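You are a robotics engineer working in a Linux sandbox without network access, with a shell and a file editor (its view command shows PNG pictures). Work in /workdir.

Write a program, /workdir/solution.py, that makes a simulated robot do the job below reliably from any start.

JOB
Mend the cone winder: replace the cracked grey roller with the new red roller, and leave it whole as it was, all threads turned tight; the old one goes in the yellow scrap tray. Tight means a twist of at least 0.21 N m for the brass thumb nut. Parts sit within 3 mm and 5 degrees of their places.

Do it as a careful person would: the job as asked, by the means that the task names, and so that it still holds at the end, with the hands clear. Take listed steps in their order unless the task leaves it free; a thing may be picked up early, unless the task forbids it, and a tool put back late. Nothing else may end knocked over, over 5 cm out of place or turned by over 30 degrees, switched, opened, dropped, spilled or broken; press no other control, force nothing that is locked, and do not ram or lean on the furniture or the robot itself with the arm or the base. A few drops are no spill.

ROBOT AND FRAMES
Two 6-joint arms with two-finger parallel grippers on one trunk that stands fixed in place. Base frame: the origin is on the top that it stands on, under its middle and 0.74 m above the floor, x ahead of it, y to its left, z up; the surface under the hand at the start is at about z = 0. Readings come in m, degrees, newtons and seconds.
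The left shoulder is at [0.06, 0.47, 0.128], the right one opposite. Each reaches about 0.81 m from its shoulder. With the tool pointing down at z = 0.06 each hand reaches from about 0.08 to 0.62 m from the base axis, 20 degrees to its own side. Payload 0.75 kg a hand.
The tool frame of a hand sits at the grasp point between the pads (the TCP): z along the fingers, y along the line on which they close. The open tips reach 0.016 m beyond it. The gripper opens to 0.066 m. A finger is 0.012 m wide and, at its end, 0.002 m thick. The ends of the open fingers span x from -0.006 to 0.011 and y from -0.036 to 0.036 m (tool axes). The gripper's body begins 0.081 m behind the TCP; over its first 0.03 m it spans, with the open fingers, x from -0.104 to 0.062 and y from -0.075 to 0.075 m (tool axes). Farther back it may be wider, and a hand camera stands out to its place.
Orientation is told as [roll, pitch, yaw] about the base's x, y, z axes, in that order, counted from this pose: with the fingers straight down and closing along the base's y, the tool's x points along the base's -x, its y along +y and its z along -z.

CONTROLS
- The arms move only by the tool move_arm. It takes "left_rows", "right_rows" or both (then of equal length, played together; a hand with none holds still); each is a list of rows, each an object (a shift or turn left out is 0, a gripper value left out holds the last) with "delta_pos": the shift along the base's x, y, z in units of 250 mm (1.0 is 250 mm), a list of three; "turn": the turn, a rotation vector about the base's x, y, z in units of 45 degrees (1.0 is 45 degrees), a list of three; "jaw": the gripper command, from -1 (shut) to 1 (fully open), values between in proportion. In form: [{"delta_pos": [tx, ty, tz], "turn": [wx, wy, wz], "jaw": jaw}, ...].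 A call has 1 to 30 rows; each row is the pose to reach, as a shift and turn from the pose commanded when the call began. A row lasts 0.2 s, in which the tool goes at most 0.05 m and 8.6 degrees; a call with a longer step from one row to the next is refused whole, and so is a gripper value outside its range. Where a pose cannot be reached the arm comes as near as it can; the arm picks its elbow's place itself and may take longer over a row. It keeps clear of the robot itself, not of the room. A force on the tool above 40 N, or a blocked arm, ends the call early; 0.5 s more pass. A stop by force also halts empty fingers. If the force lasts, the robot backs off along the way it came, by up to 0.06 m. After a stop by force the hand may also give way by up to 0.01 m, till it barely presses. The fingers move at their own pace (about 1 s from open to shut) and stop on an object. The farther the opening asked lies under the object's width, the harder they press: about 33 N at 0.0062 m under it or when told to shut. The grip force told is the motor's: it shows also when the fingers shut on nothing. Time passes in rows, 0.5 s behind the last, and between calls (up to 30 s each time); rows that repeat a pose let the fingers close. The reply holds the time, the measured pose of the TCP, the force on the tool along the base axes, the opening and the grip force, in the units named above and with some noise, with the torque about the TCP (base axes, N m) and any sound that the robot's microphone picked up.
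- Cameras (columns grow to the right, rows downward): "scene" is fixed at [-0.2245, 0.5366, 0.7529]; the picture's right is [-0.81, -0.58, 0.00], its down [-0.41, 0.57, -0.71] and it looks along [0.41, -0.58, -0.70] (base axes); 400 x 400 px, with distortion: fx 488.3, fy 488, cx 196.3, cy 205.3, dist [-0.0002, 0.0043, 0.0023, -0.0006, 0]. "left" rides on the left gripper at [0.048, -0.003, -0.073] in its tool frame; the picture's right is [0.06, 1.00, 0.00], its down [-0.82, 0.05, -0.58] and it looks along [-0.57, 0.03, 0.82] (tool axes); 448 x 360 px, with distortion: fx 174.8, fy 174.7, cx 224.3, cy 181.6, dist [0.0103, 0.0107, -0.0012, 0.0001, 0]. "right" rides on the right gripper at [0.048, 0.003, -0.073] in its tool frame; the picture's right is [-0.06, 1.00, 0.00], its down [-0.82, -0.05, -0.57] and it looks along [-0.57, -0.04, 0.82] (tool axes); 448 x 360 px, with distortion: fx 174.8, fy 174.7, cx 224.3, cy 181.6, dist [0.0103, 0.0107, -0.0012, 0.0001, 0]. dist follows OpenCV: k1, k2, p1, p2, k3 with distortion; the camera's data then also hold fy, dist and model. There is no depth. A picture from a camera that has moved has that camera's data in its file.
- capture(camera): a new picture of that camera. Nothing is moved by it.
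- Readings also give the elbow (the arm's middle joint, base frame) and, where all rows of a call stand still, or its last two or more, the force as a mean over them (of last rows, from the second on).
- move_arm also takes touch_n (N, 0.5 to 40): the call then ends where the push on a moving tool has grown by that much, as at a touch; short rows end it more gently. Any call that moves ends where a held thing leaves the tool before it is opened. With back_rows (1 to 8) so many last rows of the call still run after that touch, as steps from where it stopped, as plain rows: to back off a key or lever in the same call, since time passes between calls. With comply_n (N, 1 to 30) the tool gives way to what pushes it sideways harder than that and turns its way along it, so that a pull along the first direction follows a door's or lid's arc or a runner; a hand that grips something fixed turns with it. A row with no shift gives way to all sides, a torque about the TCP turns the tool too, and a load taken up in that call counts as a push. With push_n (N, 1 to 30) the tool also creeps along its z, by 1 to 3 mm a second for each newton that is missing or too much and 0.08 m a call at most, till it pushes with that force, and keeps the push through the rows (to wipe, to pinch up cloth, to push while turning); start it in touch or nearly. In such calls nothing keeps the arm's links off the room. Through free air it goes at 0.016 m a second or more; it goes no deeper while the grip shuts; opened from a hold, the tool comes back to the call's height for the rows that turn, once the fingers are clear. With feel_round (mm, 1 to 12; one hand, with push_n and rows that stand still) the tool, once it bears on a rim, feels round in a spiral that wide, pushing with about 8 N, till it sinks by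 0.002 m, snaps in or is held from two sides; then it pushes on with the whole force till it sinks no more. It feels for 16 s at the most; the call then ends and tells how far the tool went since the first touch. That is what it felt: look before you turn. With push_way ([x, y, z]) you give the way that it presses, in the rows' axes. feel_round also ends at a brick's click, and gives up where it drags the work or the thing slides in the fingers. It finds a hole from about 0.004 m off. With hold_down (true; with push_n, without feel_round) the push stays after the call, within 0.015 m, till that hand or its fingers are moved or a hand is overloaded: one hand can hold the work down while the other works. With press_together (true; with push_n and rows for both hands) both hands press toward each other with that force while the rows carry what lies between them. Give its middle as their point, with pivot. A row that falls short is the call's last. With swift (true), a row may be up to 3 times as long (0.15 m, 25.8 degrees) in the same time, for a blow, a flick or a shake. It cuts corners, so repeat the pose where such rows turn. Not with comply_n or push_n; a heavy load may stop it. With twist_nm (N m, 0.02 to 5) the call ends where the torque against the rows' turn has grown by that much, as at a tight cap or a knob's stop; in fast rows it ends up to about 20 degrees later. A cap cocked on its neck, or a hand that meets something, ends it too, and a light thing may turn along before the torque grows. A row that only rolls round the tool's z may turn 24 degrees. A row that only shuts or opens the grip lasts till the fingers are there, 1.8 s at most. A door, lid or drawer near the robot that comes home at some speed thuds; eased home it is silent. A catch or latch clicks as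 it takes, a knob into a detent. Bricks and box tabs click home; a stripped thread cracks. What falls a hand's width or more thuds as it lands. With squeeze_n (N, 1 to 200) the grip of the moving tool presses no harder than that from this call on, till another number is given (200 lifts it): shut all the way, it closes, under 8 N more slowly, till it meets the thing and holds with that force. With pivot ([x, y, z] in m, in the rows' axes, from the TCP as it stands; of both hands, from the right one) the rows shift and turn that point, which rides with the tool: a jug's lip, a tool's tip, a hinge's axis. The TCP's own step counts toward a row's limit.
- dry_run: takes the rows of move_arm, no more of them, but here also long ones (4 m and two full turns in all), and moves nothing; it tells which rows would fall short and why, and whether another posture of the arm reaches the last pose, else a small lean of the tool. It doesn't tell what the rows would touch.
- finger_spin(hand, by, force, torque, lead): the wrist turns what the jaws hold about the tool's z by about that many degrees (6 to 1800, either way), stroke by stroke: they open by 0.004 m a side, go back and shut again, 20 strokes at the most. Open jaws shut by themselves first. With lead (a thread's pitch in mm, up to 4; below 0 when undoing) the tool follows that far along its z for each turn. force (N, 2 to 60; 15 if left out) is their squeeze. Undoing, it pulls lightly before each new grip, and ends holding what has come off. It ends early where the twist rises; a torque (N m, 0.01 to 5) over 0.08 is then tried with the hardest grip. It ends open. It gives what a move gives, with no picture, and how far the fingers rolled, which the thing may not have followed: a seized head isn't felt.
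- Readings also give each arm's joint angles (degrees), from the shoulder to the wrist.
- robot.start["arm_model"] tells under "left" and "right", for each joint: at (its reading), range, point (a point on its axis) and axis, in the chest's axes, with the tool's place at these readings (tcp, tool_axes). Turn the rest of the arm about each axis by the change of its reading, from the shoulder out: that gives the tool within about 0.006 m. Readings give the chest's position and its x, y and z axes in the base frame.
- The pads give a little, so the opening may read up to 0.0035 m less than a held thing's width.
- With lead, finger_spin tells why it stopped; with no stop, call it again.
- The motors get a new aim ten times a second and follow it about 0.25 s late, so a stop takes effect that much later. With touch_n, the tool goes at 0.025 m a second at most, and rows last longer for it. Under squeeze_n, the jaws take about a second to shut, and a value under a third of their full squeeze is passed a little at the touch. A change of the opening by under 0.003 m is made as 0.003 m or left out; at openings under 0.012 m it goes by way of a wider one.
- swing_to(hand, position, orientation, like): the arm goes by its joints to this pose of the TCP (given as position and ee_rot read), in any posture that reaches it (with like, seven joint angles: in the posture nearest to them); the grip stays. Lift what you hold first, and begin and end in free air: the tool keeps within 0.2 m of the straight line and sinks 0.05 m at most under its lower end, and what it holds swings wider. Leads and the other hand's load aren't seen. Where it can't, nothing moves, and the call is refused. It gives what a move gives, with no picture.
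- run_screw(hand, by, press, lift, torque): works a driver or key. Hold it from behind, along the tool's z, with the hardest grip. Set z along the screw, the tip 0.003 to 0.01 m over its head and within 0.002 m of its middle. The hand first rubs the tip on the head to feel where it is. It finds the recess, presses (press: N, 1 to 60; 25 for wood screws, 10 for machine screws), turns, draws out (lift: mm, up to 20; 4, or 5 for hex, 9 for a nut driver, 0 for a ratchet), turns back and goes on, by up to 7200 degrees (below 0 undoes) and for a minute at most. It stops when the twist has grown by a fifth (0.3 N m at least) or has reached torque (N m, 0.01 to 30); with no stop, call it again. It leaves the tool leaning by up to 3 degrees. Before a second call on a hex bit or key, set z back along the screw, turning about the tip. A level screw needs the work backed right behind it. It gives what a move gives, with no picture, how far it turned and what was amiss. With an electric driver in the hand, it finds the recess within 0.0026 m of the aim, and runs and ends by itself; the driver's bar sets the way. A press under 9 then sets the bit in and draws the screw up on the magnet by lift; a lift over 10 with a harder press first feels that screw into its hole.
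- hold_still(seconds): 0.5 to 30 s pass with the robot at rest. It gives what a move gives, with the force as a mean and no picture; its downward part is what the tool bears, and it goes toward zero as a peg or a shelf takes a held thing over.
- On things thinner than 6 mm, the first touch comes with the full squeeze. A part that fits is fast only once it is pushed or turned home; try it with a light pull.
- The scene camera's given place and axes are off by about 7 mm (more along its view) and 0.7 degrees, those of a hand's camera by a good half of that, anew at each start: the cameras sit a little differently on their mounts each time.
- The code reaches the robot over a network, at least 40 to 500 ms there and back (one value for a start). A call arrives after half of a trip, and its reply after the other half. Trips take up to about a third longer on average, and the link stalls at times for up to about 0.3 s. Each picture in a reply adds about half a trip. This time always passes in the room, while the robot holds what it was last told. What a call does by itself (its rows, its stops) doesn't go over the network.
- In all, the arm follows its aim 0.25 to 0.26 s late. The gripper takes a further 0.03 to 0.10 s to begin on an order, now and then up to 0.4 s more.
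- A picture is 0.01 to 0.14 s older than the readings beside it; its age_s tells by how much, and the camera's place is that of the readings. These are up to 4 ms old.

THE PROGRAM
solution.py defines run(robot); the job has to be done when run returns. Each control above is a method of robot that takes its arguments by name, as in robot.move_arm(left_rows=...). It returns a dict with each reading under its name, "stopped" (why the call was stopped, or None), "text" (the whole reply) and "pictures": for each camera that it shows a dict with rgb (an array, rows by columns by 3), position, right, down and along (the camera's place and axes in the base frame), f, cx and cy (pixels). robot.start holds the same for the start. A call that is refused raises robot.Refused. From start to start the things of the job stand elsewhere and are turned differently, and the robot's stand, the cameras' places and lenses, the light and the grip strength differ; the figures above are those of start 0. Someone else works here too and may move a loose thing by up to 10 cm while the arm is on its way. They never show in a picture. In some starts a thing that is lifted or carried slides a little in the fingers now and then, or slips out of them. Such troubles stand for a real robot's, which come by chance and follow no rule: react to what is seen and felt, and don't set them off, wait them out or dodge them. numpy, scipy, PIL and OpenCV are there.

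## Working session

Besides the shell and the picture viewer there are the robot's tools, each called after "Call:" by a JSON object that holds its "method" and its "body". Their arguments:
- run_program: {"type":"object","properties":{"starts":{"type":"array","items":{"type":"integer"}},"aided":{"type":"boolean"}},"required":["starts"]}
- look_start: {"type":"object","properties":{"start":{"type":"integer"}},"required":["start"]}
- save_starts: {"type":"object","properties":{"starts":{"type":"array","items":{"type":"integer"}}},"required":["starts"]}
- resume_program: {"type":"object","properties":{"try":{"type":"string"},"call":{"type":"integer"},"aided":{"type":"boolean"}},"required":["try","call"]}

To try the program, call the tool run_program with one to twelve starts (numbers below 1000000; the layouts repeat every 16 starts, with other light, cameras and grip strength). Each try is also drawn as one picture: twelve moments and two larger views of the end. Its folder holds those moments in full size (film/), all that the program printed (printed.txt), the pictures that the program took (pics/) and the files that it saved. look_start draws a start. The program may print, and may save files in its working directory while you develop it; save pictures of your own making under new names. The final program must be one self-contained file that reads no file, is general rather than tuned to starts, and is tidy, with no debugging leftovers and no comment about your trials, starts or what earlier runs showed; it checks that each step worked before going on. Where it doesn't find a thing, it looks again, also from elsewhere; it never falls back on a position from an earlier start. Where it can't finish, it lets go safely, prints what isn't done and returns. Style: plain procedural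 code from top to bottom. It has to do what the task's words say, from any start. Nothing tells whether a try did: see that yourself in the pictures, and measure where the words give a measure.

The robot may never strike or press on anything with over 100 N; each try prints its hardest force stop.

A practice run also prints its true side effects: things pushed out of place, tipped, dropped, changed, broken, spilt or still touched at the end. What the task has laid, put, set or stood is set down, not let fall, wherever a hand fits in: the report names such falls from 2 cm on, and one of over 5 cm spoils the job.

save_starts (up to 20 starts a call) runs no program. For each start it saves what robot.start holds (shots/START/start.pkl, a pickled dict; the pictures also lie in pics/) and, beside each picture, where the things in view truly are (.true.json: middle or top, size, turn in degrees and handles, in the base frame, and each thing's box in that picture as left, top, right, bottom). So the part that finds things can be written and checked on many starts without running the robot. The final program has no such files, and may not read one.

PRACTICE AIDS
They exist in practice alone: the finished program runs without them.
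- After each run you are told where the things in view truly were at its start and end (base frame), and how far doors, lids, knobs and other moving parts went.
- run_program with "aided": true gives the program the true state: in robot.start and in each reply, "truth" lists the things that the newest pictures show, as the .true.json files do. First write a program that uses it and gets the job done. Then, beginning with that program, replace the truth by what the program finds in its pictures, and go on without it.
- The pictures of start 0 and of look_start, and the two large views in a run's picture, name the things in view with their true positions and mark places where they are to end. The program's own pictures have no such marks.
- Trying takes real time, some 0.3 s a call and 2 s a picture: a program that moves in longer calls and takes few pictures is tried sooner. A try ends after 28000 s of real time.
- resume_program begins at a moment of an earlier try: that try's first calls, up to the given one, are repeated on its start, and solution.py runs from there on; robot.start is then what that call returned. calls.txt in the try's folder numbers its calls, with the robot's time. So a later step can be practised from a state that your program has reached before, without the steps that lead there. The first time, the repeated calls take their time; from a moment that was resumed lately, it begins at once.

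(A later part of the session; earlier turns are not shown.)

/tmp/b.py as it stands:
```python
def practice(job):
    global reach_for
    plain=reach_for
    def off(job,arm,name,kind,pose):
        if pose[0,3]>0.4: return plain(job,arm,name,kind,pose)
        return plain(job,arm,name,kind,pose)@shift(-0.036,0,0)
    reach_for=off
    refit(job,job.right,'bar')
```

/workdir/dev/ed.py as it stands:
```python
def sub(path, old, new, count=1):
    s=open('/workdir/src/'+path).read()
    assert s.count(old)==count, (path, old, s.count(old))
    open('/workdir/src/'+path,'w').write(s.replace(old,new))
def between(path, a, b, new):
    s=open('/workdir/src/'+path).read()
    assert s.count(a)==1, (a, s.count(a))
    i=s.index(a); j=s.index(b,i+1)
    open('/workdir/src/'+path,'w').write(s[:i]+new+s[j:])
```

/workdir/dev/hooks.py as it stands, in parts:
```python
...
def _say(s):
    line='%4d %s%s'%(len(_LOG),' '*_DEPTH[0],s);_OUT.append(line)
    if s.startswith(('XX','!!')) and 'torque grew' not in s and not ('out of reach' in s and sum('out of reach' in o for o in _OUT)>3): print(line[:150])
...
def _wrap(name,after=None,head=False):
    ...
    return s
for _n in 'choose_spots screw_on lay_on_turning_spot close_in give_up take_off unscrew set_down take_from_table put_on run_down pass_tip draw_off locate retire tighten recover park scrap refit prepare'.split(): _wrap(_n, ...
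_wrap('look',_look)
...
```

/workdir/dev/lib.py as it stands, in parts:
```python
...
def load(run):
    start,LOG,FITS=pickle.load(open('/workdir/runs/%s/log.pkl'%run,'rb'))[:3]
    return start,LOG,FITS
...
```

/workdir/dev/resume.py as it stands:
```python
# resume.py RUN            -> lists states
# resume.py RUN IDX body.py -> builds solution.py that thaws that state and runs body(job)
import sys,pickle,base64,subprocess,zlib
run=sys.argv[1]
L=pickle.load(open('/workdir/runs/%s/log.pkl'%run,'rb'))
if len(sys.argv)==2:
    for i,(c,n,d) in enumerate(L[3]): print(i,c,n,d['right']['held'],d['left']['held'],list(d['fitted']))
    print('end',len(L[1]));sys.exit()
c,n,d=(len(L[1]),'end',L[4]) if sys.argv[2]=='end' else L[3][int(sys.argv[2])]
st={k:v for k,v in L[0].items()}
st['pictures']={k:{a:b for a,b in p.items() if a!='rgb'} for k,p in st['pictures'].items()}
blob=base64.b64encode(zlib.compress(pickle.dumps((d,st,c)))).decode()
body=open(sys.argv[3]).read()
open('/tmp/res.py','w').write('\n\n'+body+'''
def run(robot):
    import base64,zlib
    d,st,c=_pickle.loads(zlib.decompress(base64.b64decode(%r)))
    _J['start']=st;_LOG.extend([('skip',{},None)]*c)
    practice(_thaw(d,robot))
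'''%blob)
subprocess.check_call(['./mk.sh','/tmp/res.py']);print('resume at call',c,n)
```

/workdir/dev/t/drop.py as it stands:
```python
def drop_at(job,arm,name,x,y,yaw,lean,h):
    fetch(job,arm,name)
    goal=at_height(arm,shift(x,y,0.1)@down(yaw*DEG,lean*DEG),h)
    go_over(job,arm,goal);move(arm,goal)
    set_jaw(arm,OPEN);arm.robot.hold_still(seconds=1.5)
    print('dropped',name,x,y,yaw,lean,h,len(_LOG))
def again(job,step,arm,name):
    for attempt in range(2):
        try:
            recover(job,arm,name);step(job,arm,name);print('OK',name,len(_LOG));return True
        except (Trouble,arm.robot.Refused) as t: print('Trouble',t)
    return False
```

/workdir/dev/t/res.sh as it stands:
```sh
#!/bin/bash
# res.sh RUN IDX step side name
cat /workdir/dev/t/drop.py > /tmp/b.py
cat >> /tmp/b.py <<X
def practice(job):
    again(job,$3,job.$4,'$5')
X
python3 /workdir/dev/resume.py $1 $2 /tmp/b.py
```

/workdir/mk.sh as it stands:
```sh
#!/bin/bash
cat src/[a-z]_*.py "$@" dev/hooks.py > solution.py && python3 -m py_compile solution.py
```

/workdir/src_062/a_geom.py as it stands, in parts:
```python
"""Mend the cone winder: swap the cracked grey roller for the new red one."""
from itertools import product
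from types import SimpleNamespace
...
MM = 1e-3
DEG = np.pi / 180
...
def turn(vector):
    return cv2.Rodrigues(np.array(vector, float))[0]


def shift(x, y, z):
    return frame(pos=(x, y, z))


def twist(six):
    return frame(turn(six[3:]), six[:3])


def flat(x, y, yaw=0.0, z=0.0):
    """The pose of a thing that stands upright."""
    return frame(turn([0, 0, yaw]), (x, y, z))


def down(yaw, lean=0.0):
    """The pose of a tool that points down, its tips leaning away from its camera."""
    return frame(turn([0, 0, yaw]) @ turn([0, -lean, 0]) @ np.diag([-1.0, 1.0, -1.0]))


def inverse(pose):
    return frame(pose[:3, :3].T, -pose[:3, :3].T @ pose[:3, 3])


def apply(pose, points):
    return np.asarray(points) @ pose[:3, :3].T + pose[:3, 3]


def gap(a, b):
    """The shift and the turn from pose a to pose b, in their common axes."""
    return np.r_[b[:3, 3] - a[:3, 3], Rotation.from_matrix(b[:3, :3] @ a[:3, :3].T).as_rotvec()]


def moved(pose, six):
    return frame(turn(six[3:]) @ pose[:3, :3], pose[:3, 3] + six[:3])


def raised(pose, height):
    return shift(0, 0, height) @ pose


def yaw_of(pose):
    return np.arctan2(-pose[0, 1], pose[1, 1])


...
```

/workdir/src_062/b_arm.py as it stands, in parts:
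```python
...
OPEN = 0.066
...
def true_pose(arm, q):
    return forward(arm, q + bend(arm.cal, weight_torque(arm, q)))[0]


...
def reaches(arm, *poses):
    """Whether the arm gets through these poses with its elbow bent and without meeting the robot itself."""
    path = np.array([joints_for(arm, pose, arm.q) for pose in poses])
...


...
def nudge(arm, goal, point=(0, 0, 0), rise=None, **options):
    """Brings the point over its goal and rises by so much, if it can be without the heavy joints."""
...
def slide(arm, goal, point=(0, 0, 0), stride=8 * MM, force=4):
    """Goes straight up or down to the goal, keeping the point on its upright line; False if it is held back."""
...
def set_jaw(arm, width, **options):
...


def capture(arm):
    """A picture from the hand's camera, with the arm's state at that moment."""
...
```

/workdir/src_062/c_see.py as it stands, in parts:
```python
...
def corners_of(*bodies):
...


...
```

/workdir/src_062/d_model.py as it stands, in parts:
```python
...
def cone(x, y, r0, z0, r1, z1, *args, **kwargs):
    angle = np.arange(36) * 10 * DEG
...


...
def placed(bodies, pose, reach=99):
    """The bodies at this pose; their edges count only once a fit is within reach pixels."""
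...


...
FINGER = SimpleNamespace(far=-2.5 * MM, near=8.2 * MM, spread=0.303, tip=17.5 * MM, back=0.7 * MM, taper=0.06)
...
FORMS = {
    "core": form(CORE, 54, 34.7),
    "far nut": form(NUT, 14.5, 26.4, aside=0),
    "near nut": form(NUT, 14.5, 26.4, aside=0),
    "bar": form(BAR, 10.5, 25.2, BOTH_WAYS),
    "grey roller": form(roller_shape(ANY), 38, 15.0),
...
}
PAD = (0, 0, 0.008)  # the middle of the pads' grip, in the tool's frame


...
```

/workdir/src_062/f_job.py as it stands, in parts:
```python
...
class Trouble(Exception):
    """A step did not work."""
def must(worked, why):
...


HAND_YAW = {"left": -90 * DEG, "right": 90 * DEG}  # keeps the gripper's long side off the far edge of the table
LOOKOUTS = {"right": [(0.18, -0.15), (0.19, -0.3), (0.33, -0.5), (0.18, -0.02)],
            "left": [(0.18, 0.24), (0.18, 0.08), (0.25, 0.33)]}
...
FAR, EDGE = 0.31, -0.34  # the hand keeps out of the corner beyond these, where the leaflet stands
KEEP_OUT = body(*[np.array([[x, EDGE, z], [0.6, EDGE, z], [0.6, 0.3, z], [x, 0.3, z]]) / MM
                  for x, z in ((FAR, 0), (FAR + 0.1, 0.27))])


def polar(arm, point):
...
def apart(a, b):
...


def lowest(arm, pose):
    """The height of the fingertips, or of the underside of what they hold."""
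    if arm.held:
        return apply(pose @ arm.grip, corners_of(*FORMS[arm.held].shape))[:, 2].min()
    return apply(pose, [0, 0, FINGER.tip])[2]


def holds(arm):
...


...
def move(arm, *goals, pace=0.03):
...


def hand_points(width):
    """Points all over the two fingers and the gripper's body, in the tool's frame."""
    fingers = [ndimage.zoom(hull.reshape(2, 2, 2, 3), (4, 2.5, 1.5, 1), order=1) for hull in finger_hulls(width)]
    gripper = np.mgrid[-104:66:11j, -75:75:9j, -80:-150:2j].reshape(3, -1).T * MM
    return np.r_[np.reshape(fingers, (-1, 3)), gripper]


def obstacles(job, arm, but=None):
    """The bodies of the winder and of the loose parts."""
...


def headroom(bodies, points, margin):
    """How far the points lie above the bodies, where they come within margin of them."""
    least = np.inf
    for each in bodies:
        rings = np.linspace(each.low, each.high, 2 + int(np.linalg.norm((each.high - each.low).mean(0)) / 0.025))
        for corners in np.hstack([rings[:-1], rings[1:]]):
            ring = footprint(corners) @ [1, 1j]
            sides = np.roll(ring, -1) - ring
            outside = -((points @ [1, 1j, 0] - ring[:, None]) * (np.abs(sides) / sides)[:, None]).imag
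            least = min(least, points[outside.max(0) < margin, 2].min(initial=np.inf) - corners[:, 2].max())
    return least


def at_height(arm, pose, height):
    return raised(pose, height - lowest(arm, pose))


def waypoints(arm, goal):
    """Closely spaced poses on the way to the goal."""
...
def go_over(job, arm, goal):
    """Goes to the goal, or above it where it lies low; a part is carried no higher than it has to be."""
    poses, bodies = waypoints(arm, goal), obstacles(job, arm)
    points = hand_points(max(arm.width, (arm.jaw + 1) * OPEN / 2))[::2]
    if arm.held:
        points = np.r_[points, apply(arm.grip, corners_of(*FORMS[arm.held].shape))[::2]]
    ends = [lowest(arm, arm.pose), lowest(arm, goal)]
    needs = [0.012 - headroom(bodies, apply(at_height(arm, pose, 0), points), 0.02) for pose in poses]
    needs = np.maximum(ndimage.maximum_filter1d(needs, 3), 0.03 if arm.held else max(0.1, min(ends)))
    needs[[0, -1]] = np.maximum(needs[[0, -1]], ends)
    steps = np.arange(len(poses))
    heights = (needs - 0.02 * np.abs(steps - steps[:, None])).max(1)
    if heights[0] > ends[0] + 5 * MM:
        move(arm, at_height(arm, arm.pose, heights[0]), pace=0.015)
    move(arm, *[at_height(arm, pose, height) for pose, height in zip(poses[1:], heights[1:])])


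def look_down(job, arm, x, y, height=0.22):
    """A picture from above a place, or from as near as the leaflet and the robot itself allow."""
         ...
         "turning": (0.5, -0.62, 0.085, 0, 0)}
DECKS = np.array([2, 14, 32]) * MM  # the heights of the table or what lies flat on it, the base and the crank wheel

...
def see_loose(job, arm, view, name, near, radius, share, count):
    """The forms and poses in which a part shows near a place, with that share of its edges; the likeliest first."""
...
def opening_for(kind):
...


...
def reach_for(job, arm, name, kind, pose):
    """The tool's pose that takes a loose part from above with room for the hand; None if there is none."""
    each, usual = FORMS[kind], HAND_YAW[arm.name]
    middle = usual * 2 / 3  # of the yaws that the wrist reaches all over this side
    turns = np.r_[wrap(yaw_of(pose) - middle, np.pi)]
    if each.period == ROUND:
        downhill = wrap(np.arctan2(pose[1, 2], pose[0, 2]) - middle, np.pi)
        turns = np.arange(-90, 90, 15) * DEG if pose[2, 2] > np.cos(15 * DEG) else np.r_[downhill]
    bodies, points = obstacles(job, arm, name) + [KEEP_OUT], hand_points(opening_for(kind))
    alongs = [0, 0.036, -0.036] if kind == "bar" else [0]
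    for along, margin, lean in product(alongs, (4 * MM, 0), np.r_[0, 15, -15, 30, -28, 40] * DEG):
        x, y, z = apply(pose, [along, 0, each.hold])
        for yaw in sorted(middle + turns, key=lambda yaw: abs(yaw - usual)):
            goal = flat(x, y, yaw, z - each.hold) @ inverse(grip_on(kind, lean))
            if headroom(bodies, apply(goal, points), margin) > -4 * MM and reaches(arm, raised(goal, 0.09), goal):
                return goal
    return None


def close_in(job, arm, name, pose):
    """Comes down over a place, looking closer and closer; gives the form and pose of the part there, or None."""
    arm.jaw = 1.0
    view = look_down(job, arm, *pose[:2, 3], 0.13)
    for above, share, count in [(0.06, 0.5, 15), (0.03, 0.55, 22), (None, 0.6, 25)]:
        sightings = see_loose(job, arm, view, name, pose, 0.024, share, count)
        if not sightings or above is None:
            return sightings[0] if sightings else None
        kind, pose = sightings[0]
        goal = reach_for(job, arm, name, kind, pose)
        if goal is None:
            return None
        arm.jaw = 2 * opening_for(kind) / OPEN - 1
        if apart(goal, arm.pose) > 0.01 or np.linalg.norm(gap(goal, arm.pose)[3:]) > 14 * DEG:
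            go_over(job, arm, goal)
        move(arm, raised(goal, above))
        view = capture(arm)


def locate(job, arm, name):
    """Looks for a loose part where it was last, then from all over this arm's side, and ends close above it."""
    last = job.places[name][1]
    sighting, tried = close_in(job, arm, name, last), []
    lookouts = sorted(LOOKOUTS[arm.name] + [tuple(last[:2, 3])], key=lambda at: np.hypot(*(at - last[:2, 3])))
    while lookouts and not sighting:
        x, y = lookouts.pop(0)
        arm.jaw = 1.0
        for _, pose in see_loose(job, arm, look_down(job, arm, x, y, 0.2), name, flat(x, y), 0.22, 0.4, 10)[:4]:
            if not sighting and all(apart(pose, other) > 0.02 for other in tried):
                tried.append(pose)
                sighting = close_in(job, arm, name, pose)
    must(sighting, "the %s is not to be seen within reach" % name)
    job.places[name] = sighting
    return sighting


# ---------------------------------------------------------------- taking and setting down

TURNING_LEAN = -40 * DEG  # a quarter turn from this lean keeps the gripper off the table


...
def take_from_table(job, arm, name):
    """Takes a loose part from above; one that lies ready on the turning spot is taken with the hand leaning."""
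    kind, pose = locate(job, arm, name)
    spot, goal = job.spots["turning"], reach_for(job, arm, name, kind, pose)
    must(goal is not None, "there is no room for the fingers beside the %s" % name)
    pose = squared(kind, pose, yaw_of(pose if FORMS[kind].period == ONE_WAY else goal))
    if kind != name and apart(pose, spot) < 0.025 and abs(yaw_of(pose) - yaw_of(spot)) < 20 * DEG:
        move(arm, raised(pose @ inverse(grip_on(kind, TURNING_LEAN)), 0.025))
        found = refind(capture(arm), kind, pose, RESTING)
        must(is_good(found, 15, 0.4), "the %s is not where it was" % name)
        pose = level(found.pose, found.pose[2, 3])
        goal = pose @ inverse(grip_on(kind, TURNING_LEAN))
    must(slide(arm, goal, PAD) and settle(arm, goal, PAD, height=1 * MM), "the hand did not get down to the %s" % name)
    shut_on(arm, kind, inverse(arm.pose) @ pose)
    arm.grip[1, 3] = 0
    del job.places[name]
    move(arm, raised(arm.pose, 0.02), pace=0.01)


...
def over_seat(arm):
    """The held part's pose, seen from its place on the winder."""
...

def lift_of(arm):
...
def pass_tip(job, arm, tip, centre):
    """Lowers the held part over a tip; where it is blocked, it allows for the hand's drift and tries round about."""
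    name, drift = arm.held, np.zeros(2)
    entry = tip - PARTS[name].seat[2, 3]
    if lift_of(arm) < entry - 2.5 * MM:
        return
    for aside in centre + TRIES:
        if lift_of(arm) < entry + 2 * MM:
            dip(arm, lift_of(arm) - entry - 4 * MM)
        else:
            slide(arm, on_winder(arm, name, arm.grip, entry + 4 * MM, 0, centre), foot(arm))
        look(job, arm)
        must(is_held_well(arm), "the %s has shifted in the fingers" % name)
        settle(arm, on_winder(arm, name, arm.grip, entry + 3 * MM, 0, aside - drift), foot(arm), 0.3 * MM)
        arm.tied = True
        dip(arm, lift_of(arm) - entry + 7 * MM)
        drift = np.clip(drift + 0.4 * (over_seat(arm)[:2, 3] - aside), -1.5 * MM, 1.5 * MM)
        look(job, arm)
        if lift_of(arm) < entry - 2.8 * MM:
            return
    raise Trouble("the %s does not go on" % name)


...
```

```bash
cd /workdir; python3 - <<'E'
exec(open('dev/ed.py').read())
between('f_job.py','def close_in(','# ---------------------------------------------------------------- taking and setting down','''def close_in(job, arm, name, pose):
    """Comes down over a place as far as there is room; gives the form and pose of the part there and the way to it."""
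    arm.jaw = 1.0
    view = look_down(job, arm, *pose[:2, 3], 0.13)
    for above, share, count in [(0.06, 0.5, 15), (0.03, 0.55, 22), (None, 0.6, 25)]:
        sightings = see_loose(job, arm, view, name, pose, 0.024, share, count)
        if not sightings:
            return None, None, None
        kind, pose = sightings[0]
        goal = reach_for(job, arm, name, kind, pose)
        if goal is None or above is None:
            return kind, pose, goal
        arm.jaw = 2 * opening_for(kind) / OPEN - 1
        if apart(goal, arm.pose) > 0.01 or np.linalg.norm(gap(goal, arm.pose)[3:]) > 14 * DEG:
            go_over(job, arm, goal)
        move(arm, raised(goal, above))
        view = capture(arm)


def likely_places(job, arm, name):
    """Yields where a loose part was last, then where it seems to show from all over this arm's side."""
    last, tried = job.places[name][1], []
    yield last
    for x, y in sorted(LOOKOUTS[arm.name] + [tuple(last[:2, 3])], key=lambda at: np.hypot(*(at - last[:2, 3]))):
        arm.jaw = 1.0
        for _, pose in see_loose(job, arm, look_down(job, arm, x, y, 0.2), name, flat(x, y), 0.22, 0.4, 10)[:4]:
            if all(apart(pose, other) > 0.02 for other in tried):
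                tried.append(pose)
                yield pose


def open_ways(bodies, corners):
    """The level directions in which a part with these corners can be pushed, those to the most room first."""
    ways = [turn([0, 0, heading])[:, 0] for heading in np.arange(0, 360, 20) * DEG]
    rooms = np.array([[[headroom(bodies, corners + length * way, margin) > -4 * MM for length in (PUSH / 2, PUSH)]
                       for margin in (0, 0.005, 0.012, 0.025, 0.04, 0.07)] for way in ways])
    return [ways[k] for k in np.argsort(-rooms.sum((1, 2))) if rooms[k, 0].all()]


def pushes_for(job, arm, name, kind, pose):
    """Yields the tool's poses at both ends of pushes with shut fingers that give a loose part more room."""
    own, bodies = placed(FORMS[kind].shape, pose), obstacles(job, arm, name) + [KEEP_OUT, POLE]
    low, high = corners_of(*own).min(0), corners_of(*own).max(0)
    tilts = sorted(product(np.arange(-30, 31, 15) * DEG, repeat=2), key=np.linalg.norm)[:21]
    yaws, heights = HAND_YAW[arm.name] * np.r_[1, 0.5, 0, 1.5], np.r_[low[2] + 4 * MM, high[2] - 5 * MM]
    for way, tilt, yaw, height in product(open_ways(bodies, corners_of(*own)), tilts, yaws, heights):
        amid = twist([*(low + high)[:2] / 2, height, *tilt, 0]) @ down(yaw) @ inverse(shift(*TIPS))
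        points = apply(amid, hand_points(0))
        back = next(back for back in np.arange(0.01, 0.3, 0.004) if headroom(own, points - back * way, 3 * MM) > 0)
        if all(headroom(bodies, points + (step - back) * way, 2 * MM) > 2 * MM for step in np.linspace(0, PUSH, 4)):
            yield shift(*-back * way) @ amid, shift(*(PUSH - back) * way) @ amid


def push_clear(job, arm, name, kind, pose):
    """Pushes a part out of a tight place, in short steps and only as far as it yields; False if there is no way."""
    pushes = islice(pushes_for(job, arm, name, kind, pose), 0, 120, 3)
    start, end = next((ends for ends in pushes if reaches(arm, raised(ends[0], 0.09), *ends)), (None, None))
    if start is None:
        return False
    arm.jaw = -1.0
    go_over(job, arm, start)
    move(arm, raised(start, 0.04))
    must(slide(arm, start, TIPS), "the fingers did not get down beside the %s" % name)
    for share in np.linspace(0, 1, 10)[1:]:
        goal = moved(start, share * gap(start, end))
        if not nudge(arm, goal, TIPS) or apart(arm.pose, goal) > 6 * MM:
            break
    job.places[name] = kind, moved(pose, gap(start, arm.pose) * [1, 1, 0, 0, 0, 0])
    move(arm, raised(arm.pose, 0.03), pace=0.01)
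    return True


def locate(job, arm, name):
    """Finds a loose part, gives it room if need be, and ends close above it; gives what close_in gives."""
    for _ in range(4):
        cramped = []
        for place in likely_places(job, arm, name):
            kind, pose, goal = close_in(job, arm, name, place)
            if goal is not None:
                job.places[name] = kind, pose
                return kind, pose, goal
            cramped += [(kind, pose)] if kind else []
        if not any(push_clear(job, arm, name, kind, pose) for kind, pose in cramped):
            break
    raise Trouble("the %s is not to be seen within reach" % name)


''')
sub('f_job.py','''    kind, pose = locate(job, arm, name)
    spot, goal = job.spots["turning"], reach_for(job, arm, name, kind, pose)
    must(goal is not None, "there is no room for the fingers beside the %s" % name)
''','''    (kind, pose, goal), spot = locate(job, arm, name), job.spots["turning"]
''')
sub('f_job.py','''DECKS = np.array(''','''PUSH = 0.055                        # how far the fingers go to push a part out of a tight place
DECKS = np.array(''')
sub('f_job.py','''                  for x, z in ((FAR, 0), (FAR + 0.1, 0.27))])
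''','''                  for x, z in ((FAR, 0), (FAR + 0.1, 0.27))])
POLE = cone(0, 0, 45, 0, 45, 400)
''')
sub('f_job.py','np.mgrid[-104:66:11j, -75:75:9j, -80:-150:2j]','np.mgrid[-104:66:18j, -75:75:16j, -80:-150:2j]')
sub('d_model.py','''PAD = (0, 0, 0.008)  # the middle of the pads' grip, in the tool's frame
''','''PAD, TIPS = (0, 0, 0.008), (0, 0, FINGER.tip)  # the middle of the pads' grip and the fingertips, in the tool's frame
''')
sub('f_job.py','return apply(pose, [0, 0, FINGER.tip])[2]','return apply(pose, TIPS)[2]')
sub('a_geom.py','from itertools import product','from itertools import islice, product')
sub('f_job.py','''        if lift_of(arm) < entry - 2.8 * MM:
            return
''','''        askew = abs(over_seat(arm)[2, 0]) * (0.047 if name == "bar" else 0)  # one end may be caught on its stud
        if lift_of(arm) + askew < entry - 2.8 * MM:
            return
''')
E
sed -i "s/for _n in 'choose_spots /for _n in 'push_clear choose_spots /" dev/hooks.py
cat dev/lib.py | head -30
cat > dev/push1.py <<'E'
# push1.py RUN name kind x y z yaw : plans pushes offline with the end state
exec(open('/workdir/dev/lib.py').read())
import time
L=pickle.load(open('runs/%s/log.pkl'%sys.argv[1],'rb'));d=L[4];name,kind=sys.argv[2:4];x,y,z,yaw=map(float,sys.argv[4:8])
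job=SimpleNamespace(**d);arm=SimpleNamespace(**d['right']);pose=flat(x*MM,y*MM,yaw*DEG,z*MM);t=time.time()
print([round(np.arctan2(w[1],w[0])/DEG) for w in open_ways(obstacles(job,arm,name)+[KEEP_OUT,POLE],corners_of(*placed(FORMS[kind].shape,pose)))],time.time()-t)
for a,b in islice(pushes_for(job,arm,name,kind,pose),0,30,3):
    w=gap(a,b);print('%.1fs'%(time.time()-t),(apply(a,TIPS)*1e3).round(),round(np.arctan2(w[1],w[0])/DEG),'yaw',round(yaw_of(a)/DEG),a[:2,2].round(2))
print(time.time()-t)
E
python3 dev/push1.py 062_start45 core "lying core" 268 -251 -1 29; python3 dev/push1.py 062_start46 "far nut" "nut on its rim" 221 -83 14 43
```

```text
import glob,pickle,sys
src=''.join(open(f).read() for f in sorted(glob.glob('/workdir/src/[a-z]_*.py')))
exec(src)
sys.path.insert(0,'/workdir/dev')
from zoom import zoom,grid
np.set_printoptions(precision=2,suppress=True,linewidth=200)
def fmt(e): return '%s %s'%(np.round(e[:3]*1e3,1),np.round(e[3:]/DEG,2))
def load(run):
    start,LOG,FITS=pickle.load(open('/workdir/runs/%s/log.pkl'%run,'rb'))[:3]
    return start,LOG,FITS
def view_of(LOG,F):
    pic=list(LOG[F['call']-1][2]['pictures'].values())[0]
    return SimpleNamespace(picture=pic,image=pic['rgb'].astype(np.float32),camera=F['camera'],tool=F['tool'],width=F['width'])
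def ring(x,y,r,z,n=24):
    a=np.arange(n)*2*np.pi/n
    return np.c_[x+r*np.cos(a),y+r*np.sin(a),z+0*a]*MM
def ray(view,cam,uv):
    p=view.picture
    K=np.array([[p['f'],0,p['cx']],[0,p['fy'],p['cy']],[0,0,1]])
    n=cv2.undistortPoints(np.array(uv,float).reshape(-1,1,2),K,np.array(p['dist']))[:,0]
    return np.c_[n,np.ones(len(n))]@cam[:3,:3].T
def around(view,cam,pt,h):
    c=project(view,cam,np.array(pt)*MM).round().astype(int)
    x0=int(np.clip(c[0]-h,0,448-2*h));y0=int(np.clip(c[1]-h,0,360-2*h))
    return (x0,y0,x0+2*h,y0+2*h)

def replay(run,name='right'):
    """all views of one arm, with call numbers (cal at mean)"""
    st,LOG,F=load(run)
    rob=SimpleNamespace(start=st);arm=make_arm(rob,name);out={}
[-120, -140, -160, -100] 0.6087675094604492
1.3s [ 274. -238.   40.] -120 yaw 90 [0. 0.]
2.6s [ 272. -241.   40.] -120 yaw 135 [0.26 0.26]
4.5s [ 272. -241.   40.] -120 yaw 132 [0.25 0.49]
5.2s [ 274. -248.   40.] -140 yaw 136 [0.26 0.  ]
7.5s [ 274. -248.   40.] -140 yaw 138 [0.49 0.25]
9.4s [ 277. -252.   40.] -160 yaw 135 [0.26 0.26]
11.4s [ 268. -231.   40.] -100 yaw 90 [0. 0.]
12.1s [ 268. -231.   40.] -100 yaw 90 [0.   0.26]
14.677134037017822
[20, 40, 0, -20, -40, 60] 0.7366197109222412
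8.5s [193. -73.  36.] -20 yaw 131 [ 0.  -0.5]
13.812161445617676
```

```bash
cd /workdir; python3 - <<'E'
exec(open('dev/ed.py').read())
between('f_job.py','def headroom(','def at_height(','''def cells_of(points):
    """Where points lie on a map of 2 m by 2 m round the robot, in millimetres."""
    return np.int32(np.clip(points[:, :2] / MM + 1000.5, 0, 1999))


def relief(bodies, margin):
    """The map of the bodies' heights, with each body widened by margin."""
    sections = []
    for each in bodies:
        rings = np.linspace(each.low, each.high, 2 + int(np.linalg.norm((each.high - each.low).mean(0)) / 0.015))
        sections += list(np.hstack([rings[:-1], rings[1:]]))
    heights = np.full((2000, 2000), -1, np.float32)
    for corners in sorted(sections, key=lambda corners: corners[:, 2].max()):
        hull, top = cv2.convexHull(cells_of(corners)), corners[:, 2].max()
        cv2.fillConvexPoly(heights, hull, top)
        cv2.polylines(heights, [hull], True, top, max(round(2 * margin / MM), 1))
    return heights


def headroom(heights, points):
    """How far the points lie above a map of heights."""
    columns, rows = cells_of(points).T
    return (points[:, 2] - heights[rows, columns]).min()


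''')
sub('f_job.py','''    poses, bodies = waypoints(arm, goal), obstacles(job, arm)
    points = hand_points(max(arm.width, (arm.jaw + 1) * OPEN / 2))[::2]
    if arm.held:
        points = np.r_[points, apply(arm.grip, corners_of(*FORMS[arm.held].shape))[::2]]
''','''    poses, ground = waypoints(arm, goal), relief(obstacles(job, arm), 0.02)
    points = hand_points(max(arm.width, (arm.jaw + 1) * OPEN / 2))
    if arm.held:
        points = np.r_[points, apply(arm.grip, corners_of(*FORMS[arm.held].shape))]
''')
sub('f_job.py','headroom(bodies, apply(at_height(arm, pose, 0), points), 0.02)','headroom(ground, apply(at_height(arm, pose, 0), points))')
sub('f_job.py','''    bodies, points = obstacles(job, arm, name) + [KEEP_OUT], hand_points(opening_for(kind))
    alongs = [0, 0.036, -0.036] if kind == "bar" else [0]
    for along, margin, lean in product(alongs, (4 * MM, 0), np.r_[0, 15, -15, 30, -28, 40] * DEG):
''','''    grounds = [relief(obstacles(job, arm, name) + [KEEP_OUT], margin) for margin in (4 * MM, 0)]
    points, alongs = hand_points(opening_for(kind)), [0, 0.036, -0.036] if kind == "bar" else [0]
    for along, ground, lean in product(alongs, grounds, np.r_[0, 15, -15, 30, -28, 40] * DEG):
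''')
sub('f_job.py','headroom(bodies, apply(goal, points), margin) > -4 * MM','headroom(ground, apply(goal, points)) > -4 * MM')
between('f_job.py','def open_ways(','def push_clear(','''def open_ways(bodies, corners):
    """The level directions in which a part with these corners can be pushed, those to the most room first."""
    ways = [turn([0, 0, heading])[:, 0] for heading in np.arange(0, 360, 20) * DEG]
    grounds = [relief(bodies, margin) for margin in (0, 0.005, 0.012, 0.025, 0.04, 0.07)]
    free = np.array([[[headroom(ground, corners + length * way) > -4 * MM for length in (PUSH / 2, PUSH)]
                      for ground in grounds] for way in ways])
    return [ways[k] for k in np.argsort(-free.sum((1, 2))) if free[k, 0].all()]


def pushes_for(job, arm, name, kind, pose):
    """Yields the tool's poses at both ends of pushes with shut fingers that give a loose part more room."""
    shape, bodies = placed(FORMS[kind].shape, pose), obstacles(job, arm, name) + [KEEP_OUT, POLE]
    corners, own, ground, hand = corners_of(*shape), relief(shape, 3 * MM), relief(bodies, 2 * MM), hand_points(0)
    middle = (corners.min(0) + corners.max(0)) / 2 * [1, 1, 0]
    heights = np.linspace(corners[:, 2].min() + 4 * MM, -headroom(own, middle[None]) - 6 * MM, 3)
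    tilts = sorted(product(np.arange(-30, 31, 15) * DEG, repeat=2), key=np.linalg.norm)[:21]
    for tilt, way, height, aside, yaw in product(tilts, open_ways(bodies, corners), heights, (0, 6 * MM, -6 * MM),
                                                 HAND_YAW[arm.name] * np.r_[1, 0.5, 0, 1.5]):
        amid = twist([*middle + [aside * way[1], -aside * way[0], height], *tilt, 0]) @ down(yaw) @ shift(*-TIPS)
        points = apply(amid, hand)
        back = next(back for back in np.arange(0.01, 0.3, 0.004) if headroom(own, points - back * way) > 0)
        if all(headroom(ground, points + (step - back) * way) > 2 * MM for step in np.linspace(0, PUSH, 6)):
            yield shift(*-back * way) @ amid, shift(*(PUSH - back) * way) @ amid


''')
sub('d_model.py','''PAD, TIPS = (0, 0, 0.008), (0, 0, FINGER.tip)  # the middle of the pads' grip and the fingertips, in the tool's frame
''','''PAD = (0, 0, 0.008)  # the middle of the pads' grip, in the tool's frame
TIPS = np.array([(FINGER.far + FINGER.near) / 2, 0, FINGER.tip])
''')
E
grep -n "footprint\|headroom" src/*.py dev/hooks.py
python3 dev/push1.py 062_start45 core "lying core" 268 -251 -1 29; python3 dev/push1.py 062_start46 "far nut" "nut on its rim" 221 -83 14 43
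```

```text
src/c_see.py:53:def footprint(corners):
src/c_see.py:214:        ring = footprint(corners_of(body))
src/f_job.py:94:def headroom(heights, points):
src/f_job.py:128:    needs = [0.012 - headroom(ground, apply(at_height(arm, pose, 0), points)) for pose in poses]
src/f_job.py:408:            if headroom(ground, apply(goal, points)) > -4 * MM and reaches(arm, raised(goal, 0.09), goal):
src/f_job.py:448:    free = np.array([[[headroom(ground, corners + length * way) > -4 * MM for length in (PUSH / 2, PUSH)]
src/f_job.py:458:    heights = np.linspace(corners[:, 2].min() + 4 * MM, -headroom(own, middle[None]) - 6 * MM, 3)
src/f_job.py:464:        back = next(back for back in np.arange(0.01, 0.3, 0.004) if headroom(own, points - back * way) > 0)
src/f_job.py:465:        if all(headroom(ground, points + (step - back) * way) > 2 * MM for step in np.linspace(0, PUSH, 6)):
[-120, -140, -160, -100] 0.11305642127990723
0.2s [ 270. -219.   32.] -100 yaw 90 [0. 0.]
0.6s [ 299. -234.   32.] -140 yaw 88 [0.26 0.26]
1.3s [ 271. -211.   32.] -100 yaw 132 [0.25 0.49]
1.4061729907989502
[0, 20, 40, -20, -40, 60] 0.06431031227111816
0.2s [199. -68.  35.] -20 yaw 135 [0. 0.]
1.0980641841888428
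```

```bash
cd /workdir; cat >> dev/hooks.py <<'E'
_wrap('push_clear',lambda r,job,arm,name,kind,pose:'pushed %s from %s to %s tool yaw %.0f axis %s'%(r,(pose[:3,3]*1e3).round(),(job.places[name][1][:3,3]*1e3).round(),yaw_of(arm.pose)/DEG,arm.pose[:2,2]))
E
dev/t/res.sh 062_start45 7 park right "core"
```

```text
resume at call 55 recover
```

Call:
{"method": "resume_program", "body": {"try": "062_start45", "call": 55}}

```text
start 45: the program ran to its end; ended at 582 s after 232 calls; force stops 0; side effects: none; picture: runs/063_start45/film.png
truly, at the start (base frame, m): blue winder base middle [0.184, -0.122, 0.052], turned -89.0 degrees; crank wheel middle [0.183, -0.077, 0.043], turned -89.0 degrees; new red roller middle [0.161, -0.335, 0.03], turned -55.0 degrees; bridge bar middle [0.184, -0.149, 0.044], turned -89.0 degrees; cream winding core middle [0.184, -0.149, 0.099], turned -89.0 degrees; brass thumb nut middle [0.137, -0.15, 0.055], turned -89.0 degrees; brass thumb nut middle [0.231, -0.148, 0.055], turned -89.0 degrees; cracked grey roller middle [0.184, -0.149, 0.042], turned -89.0 degrees; scrap top [0.104, 0.218, 0.004], turned -130.0 degrees; blue towel middle [0.29, 0.466, 0.026], its own corners [[0.234, 0.38, 0.009], [0.267, 0.435, 0.001], [0.325, 0.55, 0.001], [0.23, 0.43, 0.014]], 16% lying open; spares board middle [0.161, -0.335, 0.003], turned -55.0 degrees; cone winder leaflet middle [0.417, -0.056, 0.133], turned -94.0 degrees
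truly, at the end (base frame, m): blue winder base middle [0.184, -0.122, 0.052], turned -89.0 degrees; crank wheel middle [0.183, -0.077, 0.043], turned -89.0 degrees; new red roller middle [0.157, -0.335, 0.03], turned -53.0 degrees; bridge bar middle [0.184, -0.149, 0.044], turned -89.0 degrees; cream winding core middle [0.402, -0.553, 0.043], turned 39.0 degrees; brass thumb nut middle [0.137, -0.15, 0.055], turned -89.0 degrees; brass thumb nut middle [0.231, -0.148, 0.055], turned -89.0 degrees; cracked grey roller middle [0.184, -0.149, 0.042], turned -89.0 degrees; blue towel middle [0.29, 0.466, 0.026], its own corners [[0.234, 0.38, 0.009], [0.267, 0.435, 0.001], [0.325, 0.55, 0.001], [0.23, 0.43, 0.014]], 16% lying open; yellow scrap tray middle [0.104, 0.218, 0.013], turned -130.0 degrees; spares board middle [0.157, -0.334, 0.003], turned -53.0 degrees
OK core 287
cpu 25.9 calls 287 pics 35
```

```bash
cd /workdir; cut -c1-200 runs/063_start45/trace.txt | head -120; dev/t/res.sh 062_start46 11 park right "far nut"
```

```text
  55 recover ['core']
  56 park ['core']
  56  take_from_table ['core']
  56   locate ['core']
  56    close_in ['core']
  58     loose  none, best ['f25 0.48/57 [ 187 -320   19]', 'f26 0.48/45 [ 211 -291   15]']
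  61    loose lying core [ 269 -251   -1] 28 f73 0.95/39; lying core [ 269 -251    1] 28 f91 0.88/36 
  61    close_in ['core']
  63     loose lying core [ 268 -251   -1] 29 f133 0.98/97; lying core [ 268 -251   -2] 29 f127 0.98/97 
  63     no reach
  63    close_in ['core']
  65     loose lying core [  35 -361    3] 91 f176 0.56/19 
  77     no reach
  79    loose lying core [ 269 -251   -1] 28 f199 0.93/40; lying core [ 269 -251    0] 28 f217 0.90/38 
  81    loose lying core [ 269 -252   -4] 29 f253 0.94/58; lying core [ 269 -251   -1] 28 f271 0.69/45 
  83    loose lying core [ 122 -534    1] -132 f298 0.51/50; lying core [ 132 -525    1] 39 f299 0.48/47 
  83    close_in ['core']
  85     loose lying core [ 121 -535    3] -132 f312 0.53/39; lying core [ 121 -535    3] -132 f313 0.52/38 
  97     no reach
 100    loose  none, best ['f347 0.65/35 [342  11   4]', 'f345 0.53/48 [340 -15   4]']
 100    push_clear ['core', 'lying core']
 109     slide True [0.9 1.7 2.5 | 0.2 -0.1 -0.2] w 0.0 F [0 0 5] b 0.0 Tz 0.06
 119    pushed True from [ 268. -251.   -1.] to [ 258. -306.   -1.] tool yaw 90 axis [-0.01 -0.  ]
 119    close_in ['core']
 122     loose lying core [ 255 -276   -2] 27 f385 0.99/89; lying core [ 249 -282    8] 27 f386 0.73/69 
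 122     no reach
 125    loose lying core [ 256 -276   -4] 27 f415 1.00/67; lying core [ 256 -276   -4] 27 f419 1.00/67 
 125    close_in ['core']
 127     loose lying core [ 255 -277   -2] 27 f469 0.99/83; lying core [ 255 -276   -2] 27 f472 0.99/83 
 127     no reach
 129    loose lying core [ 257 -276   -2] 27 f523 0.98/49; lying core [ 256 -276   -1] 27 f541 0.92/46 
 131    loose lying core [ 254 -277    0] 26 f596 0.93/41; lying core [ 142 -184   14] 84 f587 0.56/35 
 131    close_in ['core']
 133     loose lying core [ 140 -182   14] 83 f685 0.54/39; lying core [ 142 -191   14] -95 f686 0.53/35 
 134     reach yaw 83 tilt 15
 137     loose lying core [ 141 -206   14] -97 f759 0.56/55; lying core [ 138 -186   13] 82 f739 0.58/50 
 138     reach yaw 83 tilt 15
 142     loose  none, best ['f816 0.76/87 [ 143 -216  -18]', 'f808 0.75/83 [ 143 -214  -17]']
 145    loose lying core [ 256 -274    0] 24 f885 0.71/37; lying core [ 124 -534    3] -132 f881 0.50/50 
 145    close_in ['core']
 147     loose lying core [ 129 -527    3] 39 f899 0.52/40; lying core [ 119 -535    1] -131 f897 0.52/39 
 159     no reach
 162    loose  none, best ['f930 0.63/32 [342  11   4]', 'f929 0.52/33 [342   0   2]']
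 162    push_clear ['core', 'lying core']
 171     slide True [0.4 0.7 1.0 | 0.0 -0.2 0.4] w 0.0 F [0 0 7] b 0.6 Tz -0.03
 181    pushed True from [ 255. -276.   -2.] to [ 246. -332.   -2.] tool yaw 90 axis [-0.   -0.01]
 181    close_in ['core']
 184     loose lying core [ 248 -318   -1] -32 f969 0.99/92; lying core [ 248 -318   -1] -32 f972 0.98/91 
 185     reach yaw 148 tilt 0
 188     loose lying core [ 248 -318   -1] -32 f986 0.98/130; lying core [ 248 -318   -1] -32 f988 0.98/130 
 189     reach yaw 148 tilt 0
 191     loose lying core [ 248 -318   -1] -32 f1053 0.98/159; lying core [ 248 -318   -1] -32 f1055 0.98/159 
 192     reach yaw 148 tilt 0
 196   slide True [-0.3 -1.5 -0.8 | -0.1 -0.1 0.1] w 56.6 F [1 0 7] b 0.0 Tz -0.01
 198   settle True [-0.3 -0.1 -0.7 | 0.1 -0.1 0.1]
 200  lay_on_turning_spot ['core']
 200   set_down ['core']
 204    carried at 30
 210    slide False [-1.0 0.2 -8.0 | 0.1 0.7 0.1] w 34.8 F [15 -5  5] b 4.6 Tz 0.10
 212  take_from_table ['core']
 212   locate ['core']
 212    close_in ['core']
 216     loose lying core [ 494 -639   -1] 89 f1073 0.91/98; lying core [ 494 -639   -1] 89 f1075 0.91/98 
 219     loose lying core [ 494 -639   -1] 89 f1091 0.91/125; lying core [ 494 -639   -1] 89 f1090 0.91/125 
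 222     loose lying core [ 494 -639   -2] 89 f1108 0.89/151; lying core [ 494 -639   -2] 89 f1109 0.89/151 
 229   slide True [-0.7 1.0 -0.5 | -0.1 0.1 -0.1] w 58.0 F [12  1 -1] b 0.0 Tz -0.29
 237   settle True [0.0 0.3 -1.2 | -0.2 0.1 0.1]
 239  lay_on_turning_spot ['core']
 239   set_down ['core']
 241    carried at 28
 250    slide False [0.2 -0.6 -6.2 | 0.3 0.3 0.1] w 36.1 F [ 20 -17   2] b 4.5 Tz 0.25
 252  take_from_table ['core']
 252   locate ['core']
 252    close_in ['core']
 255     loose core [ 496 -659    1] 0 f1124 0.67/77 
 259     loose core [ 496 -659    1] -2 f1142 0.68/79; core [ 496 -659    1] -2 f1141 0.67/78 
 262     loose core [ 496 -659    0] -1 f1159 0.78/110; core [ 496 -659    0] 1 f1160 0.78/110 
 268   slide True [1.8 0.1 0.7 | 0.0 0.1 0.1] w 54.5 F [ 4 -3  6] b 0.2 Tz 0.06
 273   settle True [0.2 -0.3 0.4 | 0.2 0.4 -0.0]
 276  grip True f1177 0.83/131 [1.3 0.4 -1.2 | 0.4 -0.6 -0.0]
 276  set_down ['core']
 278   carried at 31
 284   slide False [-1.0 0.5 -9.3 | 0.2 0.6 -0.1] w 33.4 F [10 -4 10] b 6.7 Tz -0.03
 287  stands f1180 0.55/75 [-0.2 0.4 0.6 | 1.2 0.1 1.2]
resume at call 209 recover
```

Call:
{"method": "resume_program", "body": {"try": "062_start46", "call": 209}}

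```text
start 46: the program ran to its end; ended at 750 s after 180 calls; force stops 0; side effects: none; picture: runs/064_start46/film.png
truly, at the start (base frame, m): blue winder base middle [0.181, -0.075, 0.052], turned -99.0 degrees; crank wheel middle [0.189, -0.03, 0.043], turned -99.0 degrees; new red roller middle [0.18, -0.326, 0.03], turned -70.0 degrees; bridge bar middle [0.177, -0.102, 0.044], turned -99.0 degrees; cream winding core middle [0.177, -0.102, 0.099], turned -99.0 degrees; brass thumb nut middle [0.131, -0.094, 0.055], turned -99.0 degrees; brass thumb nut middle [0.223, -0.109, 0.055], turned -99.0 degrees; cracked grey roller middle [0.177, -0.102, 0.042], turned -99.0 degrees; scrap top [0.106, 0.243, 0.004], turned -111.0 degrees; blue towel middle [0.29, 0.516, 0.026], its own corners [[0.234, 0.43, 0.009], [0.267, 0.485, 0.001], [0.325, 0.6, 0.001], [0.23, 0.48, 0.014]], 16% lying open; spares board middle [0.18, -0.326, 0.003], turned -70.0 degrees; yellow scrap tray middle [0.106, 0.243, 0.013], turned -111.0 degrees; cone winder leaflet middle [0.422, 0.007, 0.133], turned -80.0 degrees
truly, at the end (base frame, m): blue winder base middle [0.181, -0.075, 0.052], turned -99.0 degrees; crank wheel middle [0.188, -0.03, 0.043], turned -95.0 degrees; new red roller middle [0.18, -0.326, 0.03], turned -70.0 degrees; bridge bar middle [0.177, -0.102, 0.044], turned -99.0 degrees; cream winding core middle [0.398, -0.574, 0.043], turned -92.0 degrees; brass thumb nut middle [0.131, -0.094, 0.055], turned -99.0 degrees; brass thumb nut middle [0.303, -0.494, 0.008], turned -114.0 degrees; cracked grey roller middle [0.177, -0.102, 0.042], turned -99.0 degrees; scrap top [0.106, 0.243, 0.004], turned -111.0 degrees; spares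 board middle [0.18, -0.326, 0.003], turned -70.0 degrees; blue towel middle [0.29, 0.516, 0.026], its own corners [[0.234, 0.43, 0.009], [0.267, 0.485, 0.001], [0.325, 0.6, 0.001], [0.23, 0.48, 0.014]], 16% lying open; yellow scrap tray middle [0.106, 0.243, 0.013], turned -111.0 degrees; cone winder leaflet middle [0.422, 0.007, 0.133], turned -80.0 degrees
OK far nut 389
cpu 18.8 calls 389 pics 31
```

```bash
cd /workdir; cut -c1-200 runs/064_start46/trace.txt | head -120
```

```text
 209 recover ['far nut']
 213  look f0 0.94/267 W [164.1 -97.0 0.6 | 0.2 0.0 -97.4]
 215  look f1 0.96/276 W [164.1 -96.7 0.4 | 0.2 0.0 -97.4]
 215  seat far nut f7 0.09/7 False
 215 park ['far nut']
 215  take_from_table ['far nut']
 215   locate ['far nut']
 215    close_in ['far nut']
 217     loose nut on its rim [220 -83  14] 43 f167 0.95/18; nut on its rim [214 -82  14] 132 f168 0.77/10 
 217     no reach
 220    loose far nut [219 -85  14] 0 f203 0.57/8 
 220    close_in ['far nut']
 222     loose nut on its rim [215 -79   2] 139 f441 0.77/10 
 222     no reach
 224    loose  none, best ['f531 0.76/19 [ 393 -149    2]', 'f536 0.58/11 [223 -56  15]']
 226    loose  none, best ['f632 0.52/14 [226   0  34]', 'f595 0.37/19 [216 -86  33]']
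 228    loose  none, best ['f715 0.94/15 [175  29  16]', 'f673 0.49/20 [ 172 -313    2]']
 230    loose  none, best ['f744 0.00/0 [ 330 -500    2]', 'f745 0.00/0 [ 110 -720    2]']
 230    push_clear ['far nut', 'nut on its rim']
 239     slide True [-0.3 0.6 0.1 | 0.1 0.1 -0.1] w 0.0 F [1 1 6] b 0.4 Tz -0.05
 249    pushed True from [220. -83.  14.] to [ 274. -101.   14.] tool yaw 136 axis [0.01 0.01]
 249    close_in ['far nut']
 252     loose far nut [250 -63  -6] -3 f832 0.87/40; upturned nut [253 -64  -5] 4 f895 0.81/43 
 252     no reach
 255    loose far nut [253 -69   0] 0 f963 0.67/26; upturned nut [253 -69   1] 0 f981 0.56/19 
 255    close_in ['far nut']
 257     loose upturned nut [253 -68  -1] 1 f1070 0.91/48; upturned nut [253 -68  -1] 1 f1071 0.91/48 
 258     reach yaw 15 tilt 15
 261     loose upturned nut [252 -69   0] 1 f1209 0.82/72; upturned nut [252 -69   0] 0 f1210 0.81/71 
 262     reach yaw -0 tilt 15
 266     loose upturned nut [252 -69   1] 1 f1355 0.81/78; upturned nut [253 -69   0] 0 f1349 0.82/75 
 267     reach yaw 15 tilt 15
 271   slide True [-0.6 -1.2 -0.8 | -0.4 -0.0 -0.2] w 42.2 F [-2 -4  6] b 0.6 Tz -0.16
 274   settle True [0.2 0.2 -0.0 | -0.1 -0.1 -0.2]
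 276  lay_on_turning_spot ['far nut']
 276   set_down ['far nut']
 279    carried at 31
 285    slide False [-0.3 0.2 -11.6 | -0.0 0.2 -0.2] w 25.2 F [11 -8  6] b 4.0 Tz -0.03
 287  take_from_table ['far nut']
 287   locate ['far nut']
 287    close_in ['far nut']
 290     loose far nut [ 500 -619   -3] 0 f1422 0.83/44; far nut [ 500 -619   -3] 90 f1421 0.83/44 
 293     loose upturned nut [ 500 -620    1] 0 f1457 0.81/64; upturned nut [ 500 -620    1] 0 f1458 0.78/62 
 296     loose upturned nut [ 500 -620    1] 1 f1487 0.82/77; upturned nut [ 500 -620    1] 0 f1488 0.82/77 
 303   slide True [-0.2 0.6 -0.7 | -0.3 0.2 -0.2] w 42.8 F [-15   0   4] b 0.8 Tz 0.19
 306   settle True [0.0 0.2 -0.1 | -0.1 0.8 0.2]
 308  lay_on_turning_spot ['far nut']
 308   set_down ['far nut']
 310    carried at 30
 312    grip False f1515 0.63/48 [8.6 0.0 3.1 | 0.7 -39.9 0.5]
 317    slide False [-0.1 0.0 -10.9 | -0.2 0.4 0.3] w 25.2 F [ 13 -14   4] b 6.6 Tz 0.21
 319  take_from_table ['far nut']
 319   locate ['far nut']
 319    close_in ['far nut']
 322     loose nut on its rim [ 499 -626    2] 88 f1541 0.74/23; nut on its rim [ 499 -626    2] 88 f1540 0.74/23 
 325     loose nut on its rim [ 499 -625    2] 88 f1570 0.70/28; nut on its rim [ 499 -625    1] 89 f1571 0.70/28 
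 328     loose nut on its rim [ 499 -626    3] 90 f1594 0.77/37; nut on its rim [ 499 -625    2] 89 f1601 0.75/36 
 335   slide True [1.0 -0.0 1.2 | 0.2 -0.3 0.3] w 42.8 F [-3  0  4] b 0.0 Tz -0.27
 341   settle True [-0.2 -0.3 -0.1 | 0.1 -0.3 -0.1]
 343  lay_on_turning_spot ['far nut']
 343   set_down ['far nut']
 345    carried at 31
 347    grip False f1610 0.59/20 [10.5 0.0 3.6 | -0.3 -40.1 -0.2]
 352    slide False [-1.8 0.5 -17.4 | 0.2 0.7 -0.1] w 25.2 F [ 16 -12   4] b 7.3 Tz 0.22
 354  take_from_table ['far nut']
 354   locate ['far nut']
 354    close_in ['far nut']
 357     loose far nut [ 501 -630    0] 0 f1612 0.89/50; upturned nut [ 501 -630    2] 0 f1618 0.77/50 
 361     loose far nut [ 501 -630    0] 1 f1641 0.82/56; far nut [ 501 -630    1] 1 f1642 0.81/55 
 364     loose far nut [ 501 -630    2] 0 f1672 0.88/72; far nut [ 501 -630    2] 1 f1671 0.88/72 
 369   slide True [0.7 -0.2 0.8 | -0.1 -0.1 0.1] w 42.8 F [ 1 -1  7] b 1.1 Tz -0.05
 376   settle True [0.2 0.3 -0.2 | 0.0 -0.0 -0.3]
 379  grip True f1701 0.99/67 [-0.3 -0.1 -0.4 | 0.0 0.3 -0.3]
 379  set_down ['far nut']
 381   carried at 38
 386   slide False [-0.6 -0.3 -10.9 | -0.2 -0.0 0.2] w 25.2 F [-2 -1 10] b 4.0 Tz -0.09
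 389  stands f1704 0.47/38 [-1.2 -2.0 4.0 | 1.0 0.2 -0.1]
```

```bash
cd /workdir; cat > dev/t/faults2.py <<'E'


# test aid: lets go of a carried part at a random moment, while moving
_send0=send;_rows0=rows_for;_F={'rng':None,'n':{},'open':None}
_P={'core':0.07,'far nut':0.08,'near nut':0.08,'bar':0.07,'grey roller':0.08,'red roller':0.12}
def rows_for(arm,aims):
    r=_rows0(arm,aims)
    if _F['open'] is not None:
        for row in r[arm.name+'_rows'][_F['open']:]: row['jaw']=float(min(1,2*(arm.width+0.008)/OPEN-1))
    return r
def send(arm,path,plays,**k):
    if _F['rng'] is None: _F['rng']=np.random.default_rng(int(abs(arm.robot.start['pictures']['scene']['position'][0])*1e7)+len(_LOG))
    rng=_F['rng'];name=arm.held
    if name in _P and not arm.tied and holds(arm) and _F['n'].get(name,0)<1 and arm.pose[1,3]>-0.42:
        length=np.linalg.norm(gap(arm.pose,true_pose(arm,path[-1]))[:3])
        if rng.random()<_P[name]*(0.12+length/0.04):
            _F['n'][name]=1;m=int(rng.integers(0,max(1,len(path)-2)))
            _F['open']=m
            try: _send0(arm,path[:m+5],plays[:m+5],**k)
            finally: _F['open']=None
            _say('!! DROP %s at %s'%(name,((arm.pose@arm.grip)[:3,3]*1e3).round()))
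            set_jaw(arm,arm.width+0.006);set_jaw(arm,0)
            return False
    return _send0(arm,path,plays,**k)
E
./mk.sh dev/t/faults2.py
```

```text
(no output)
```

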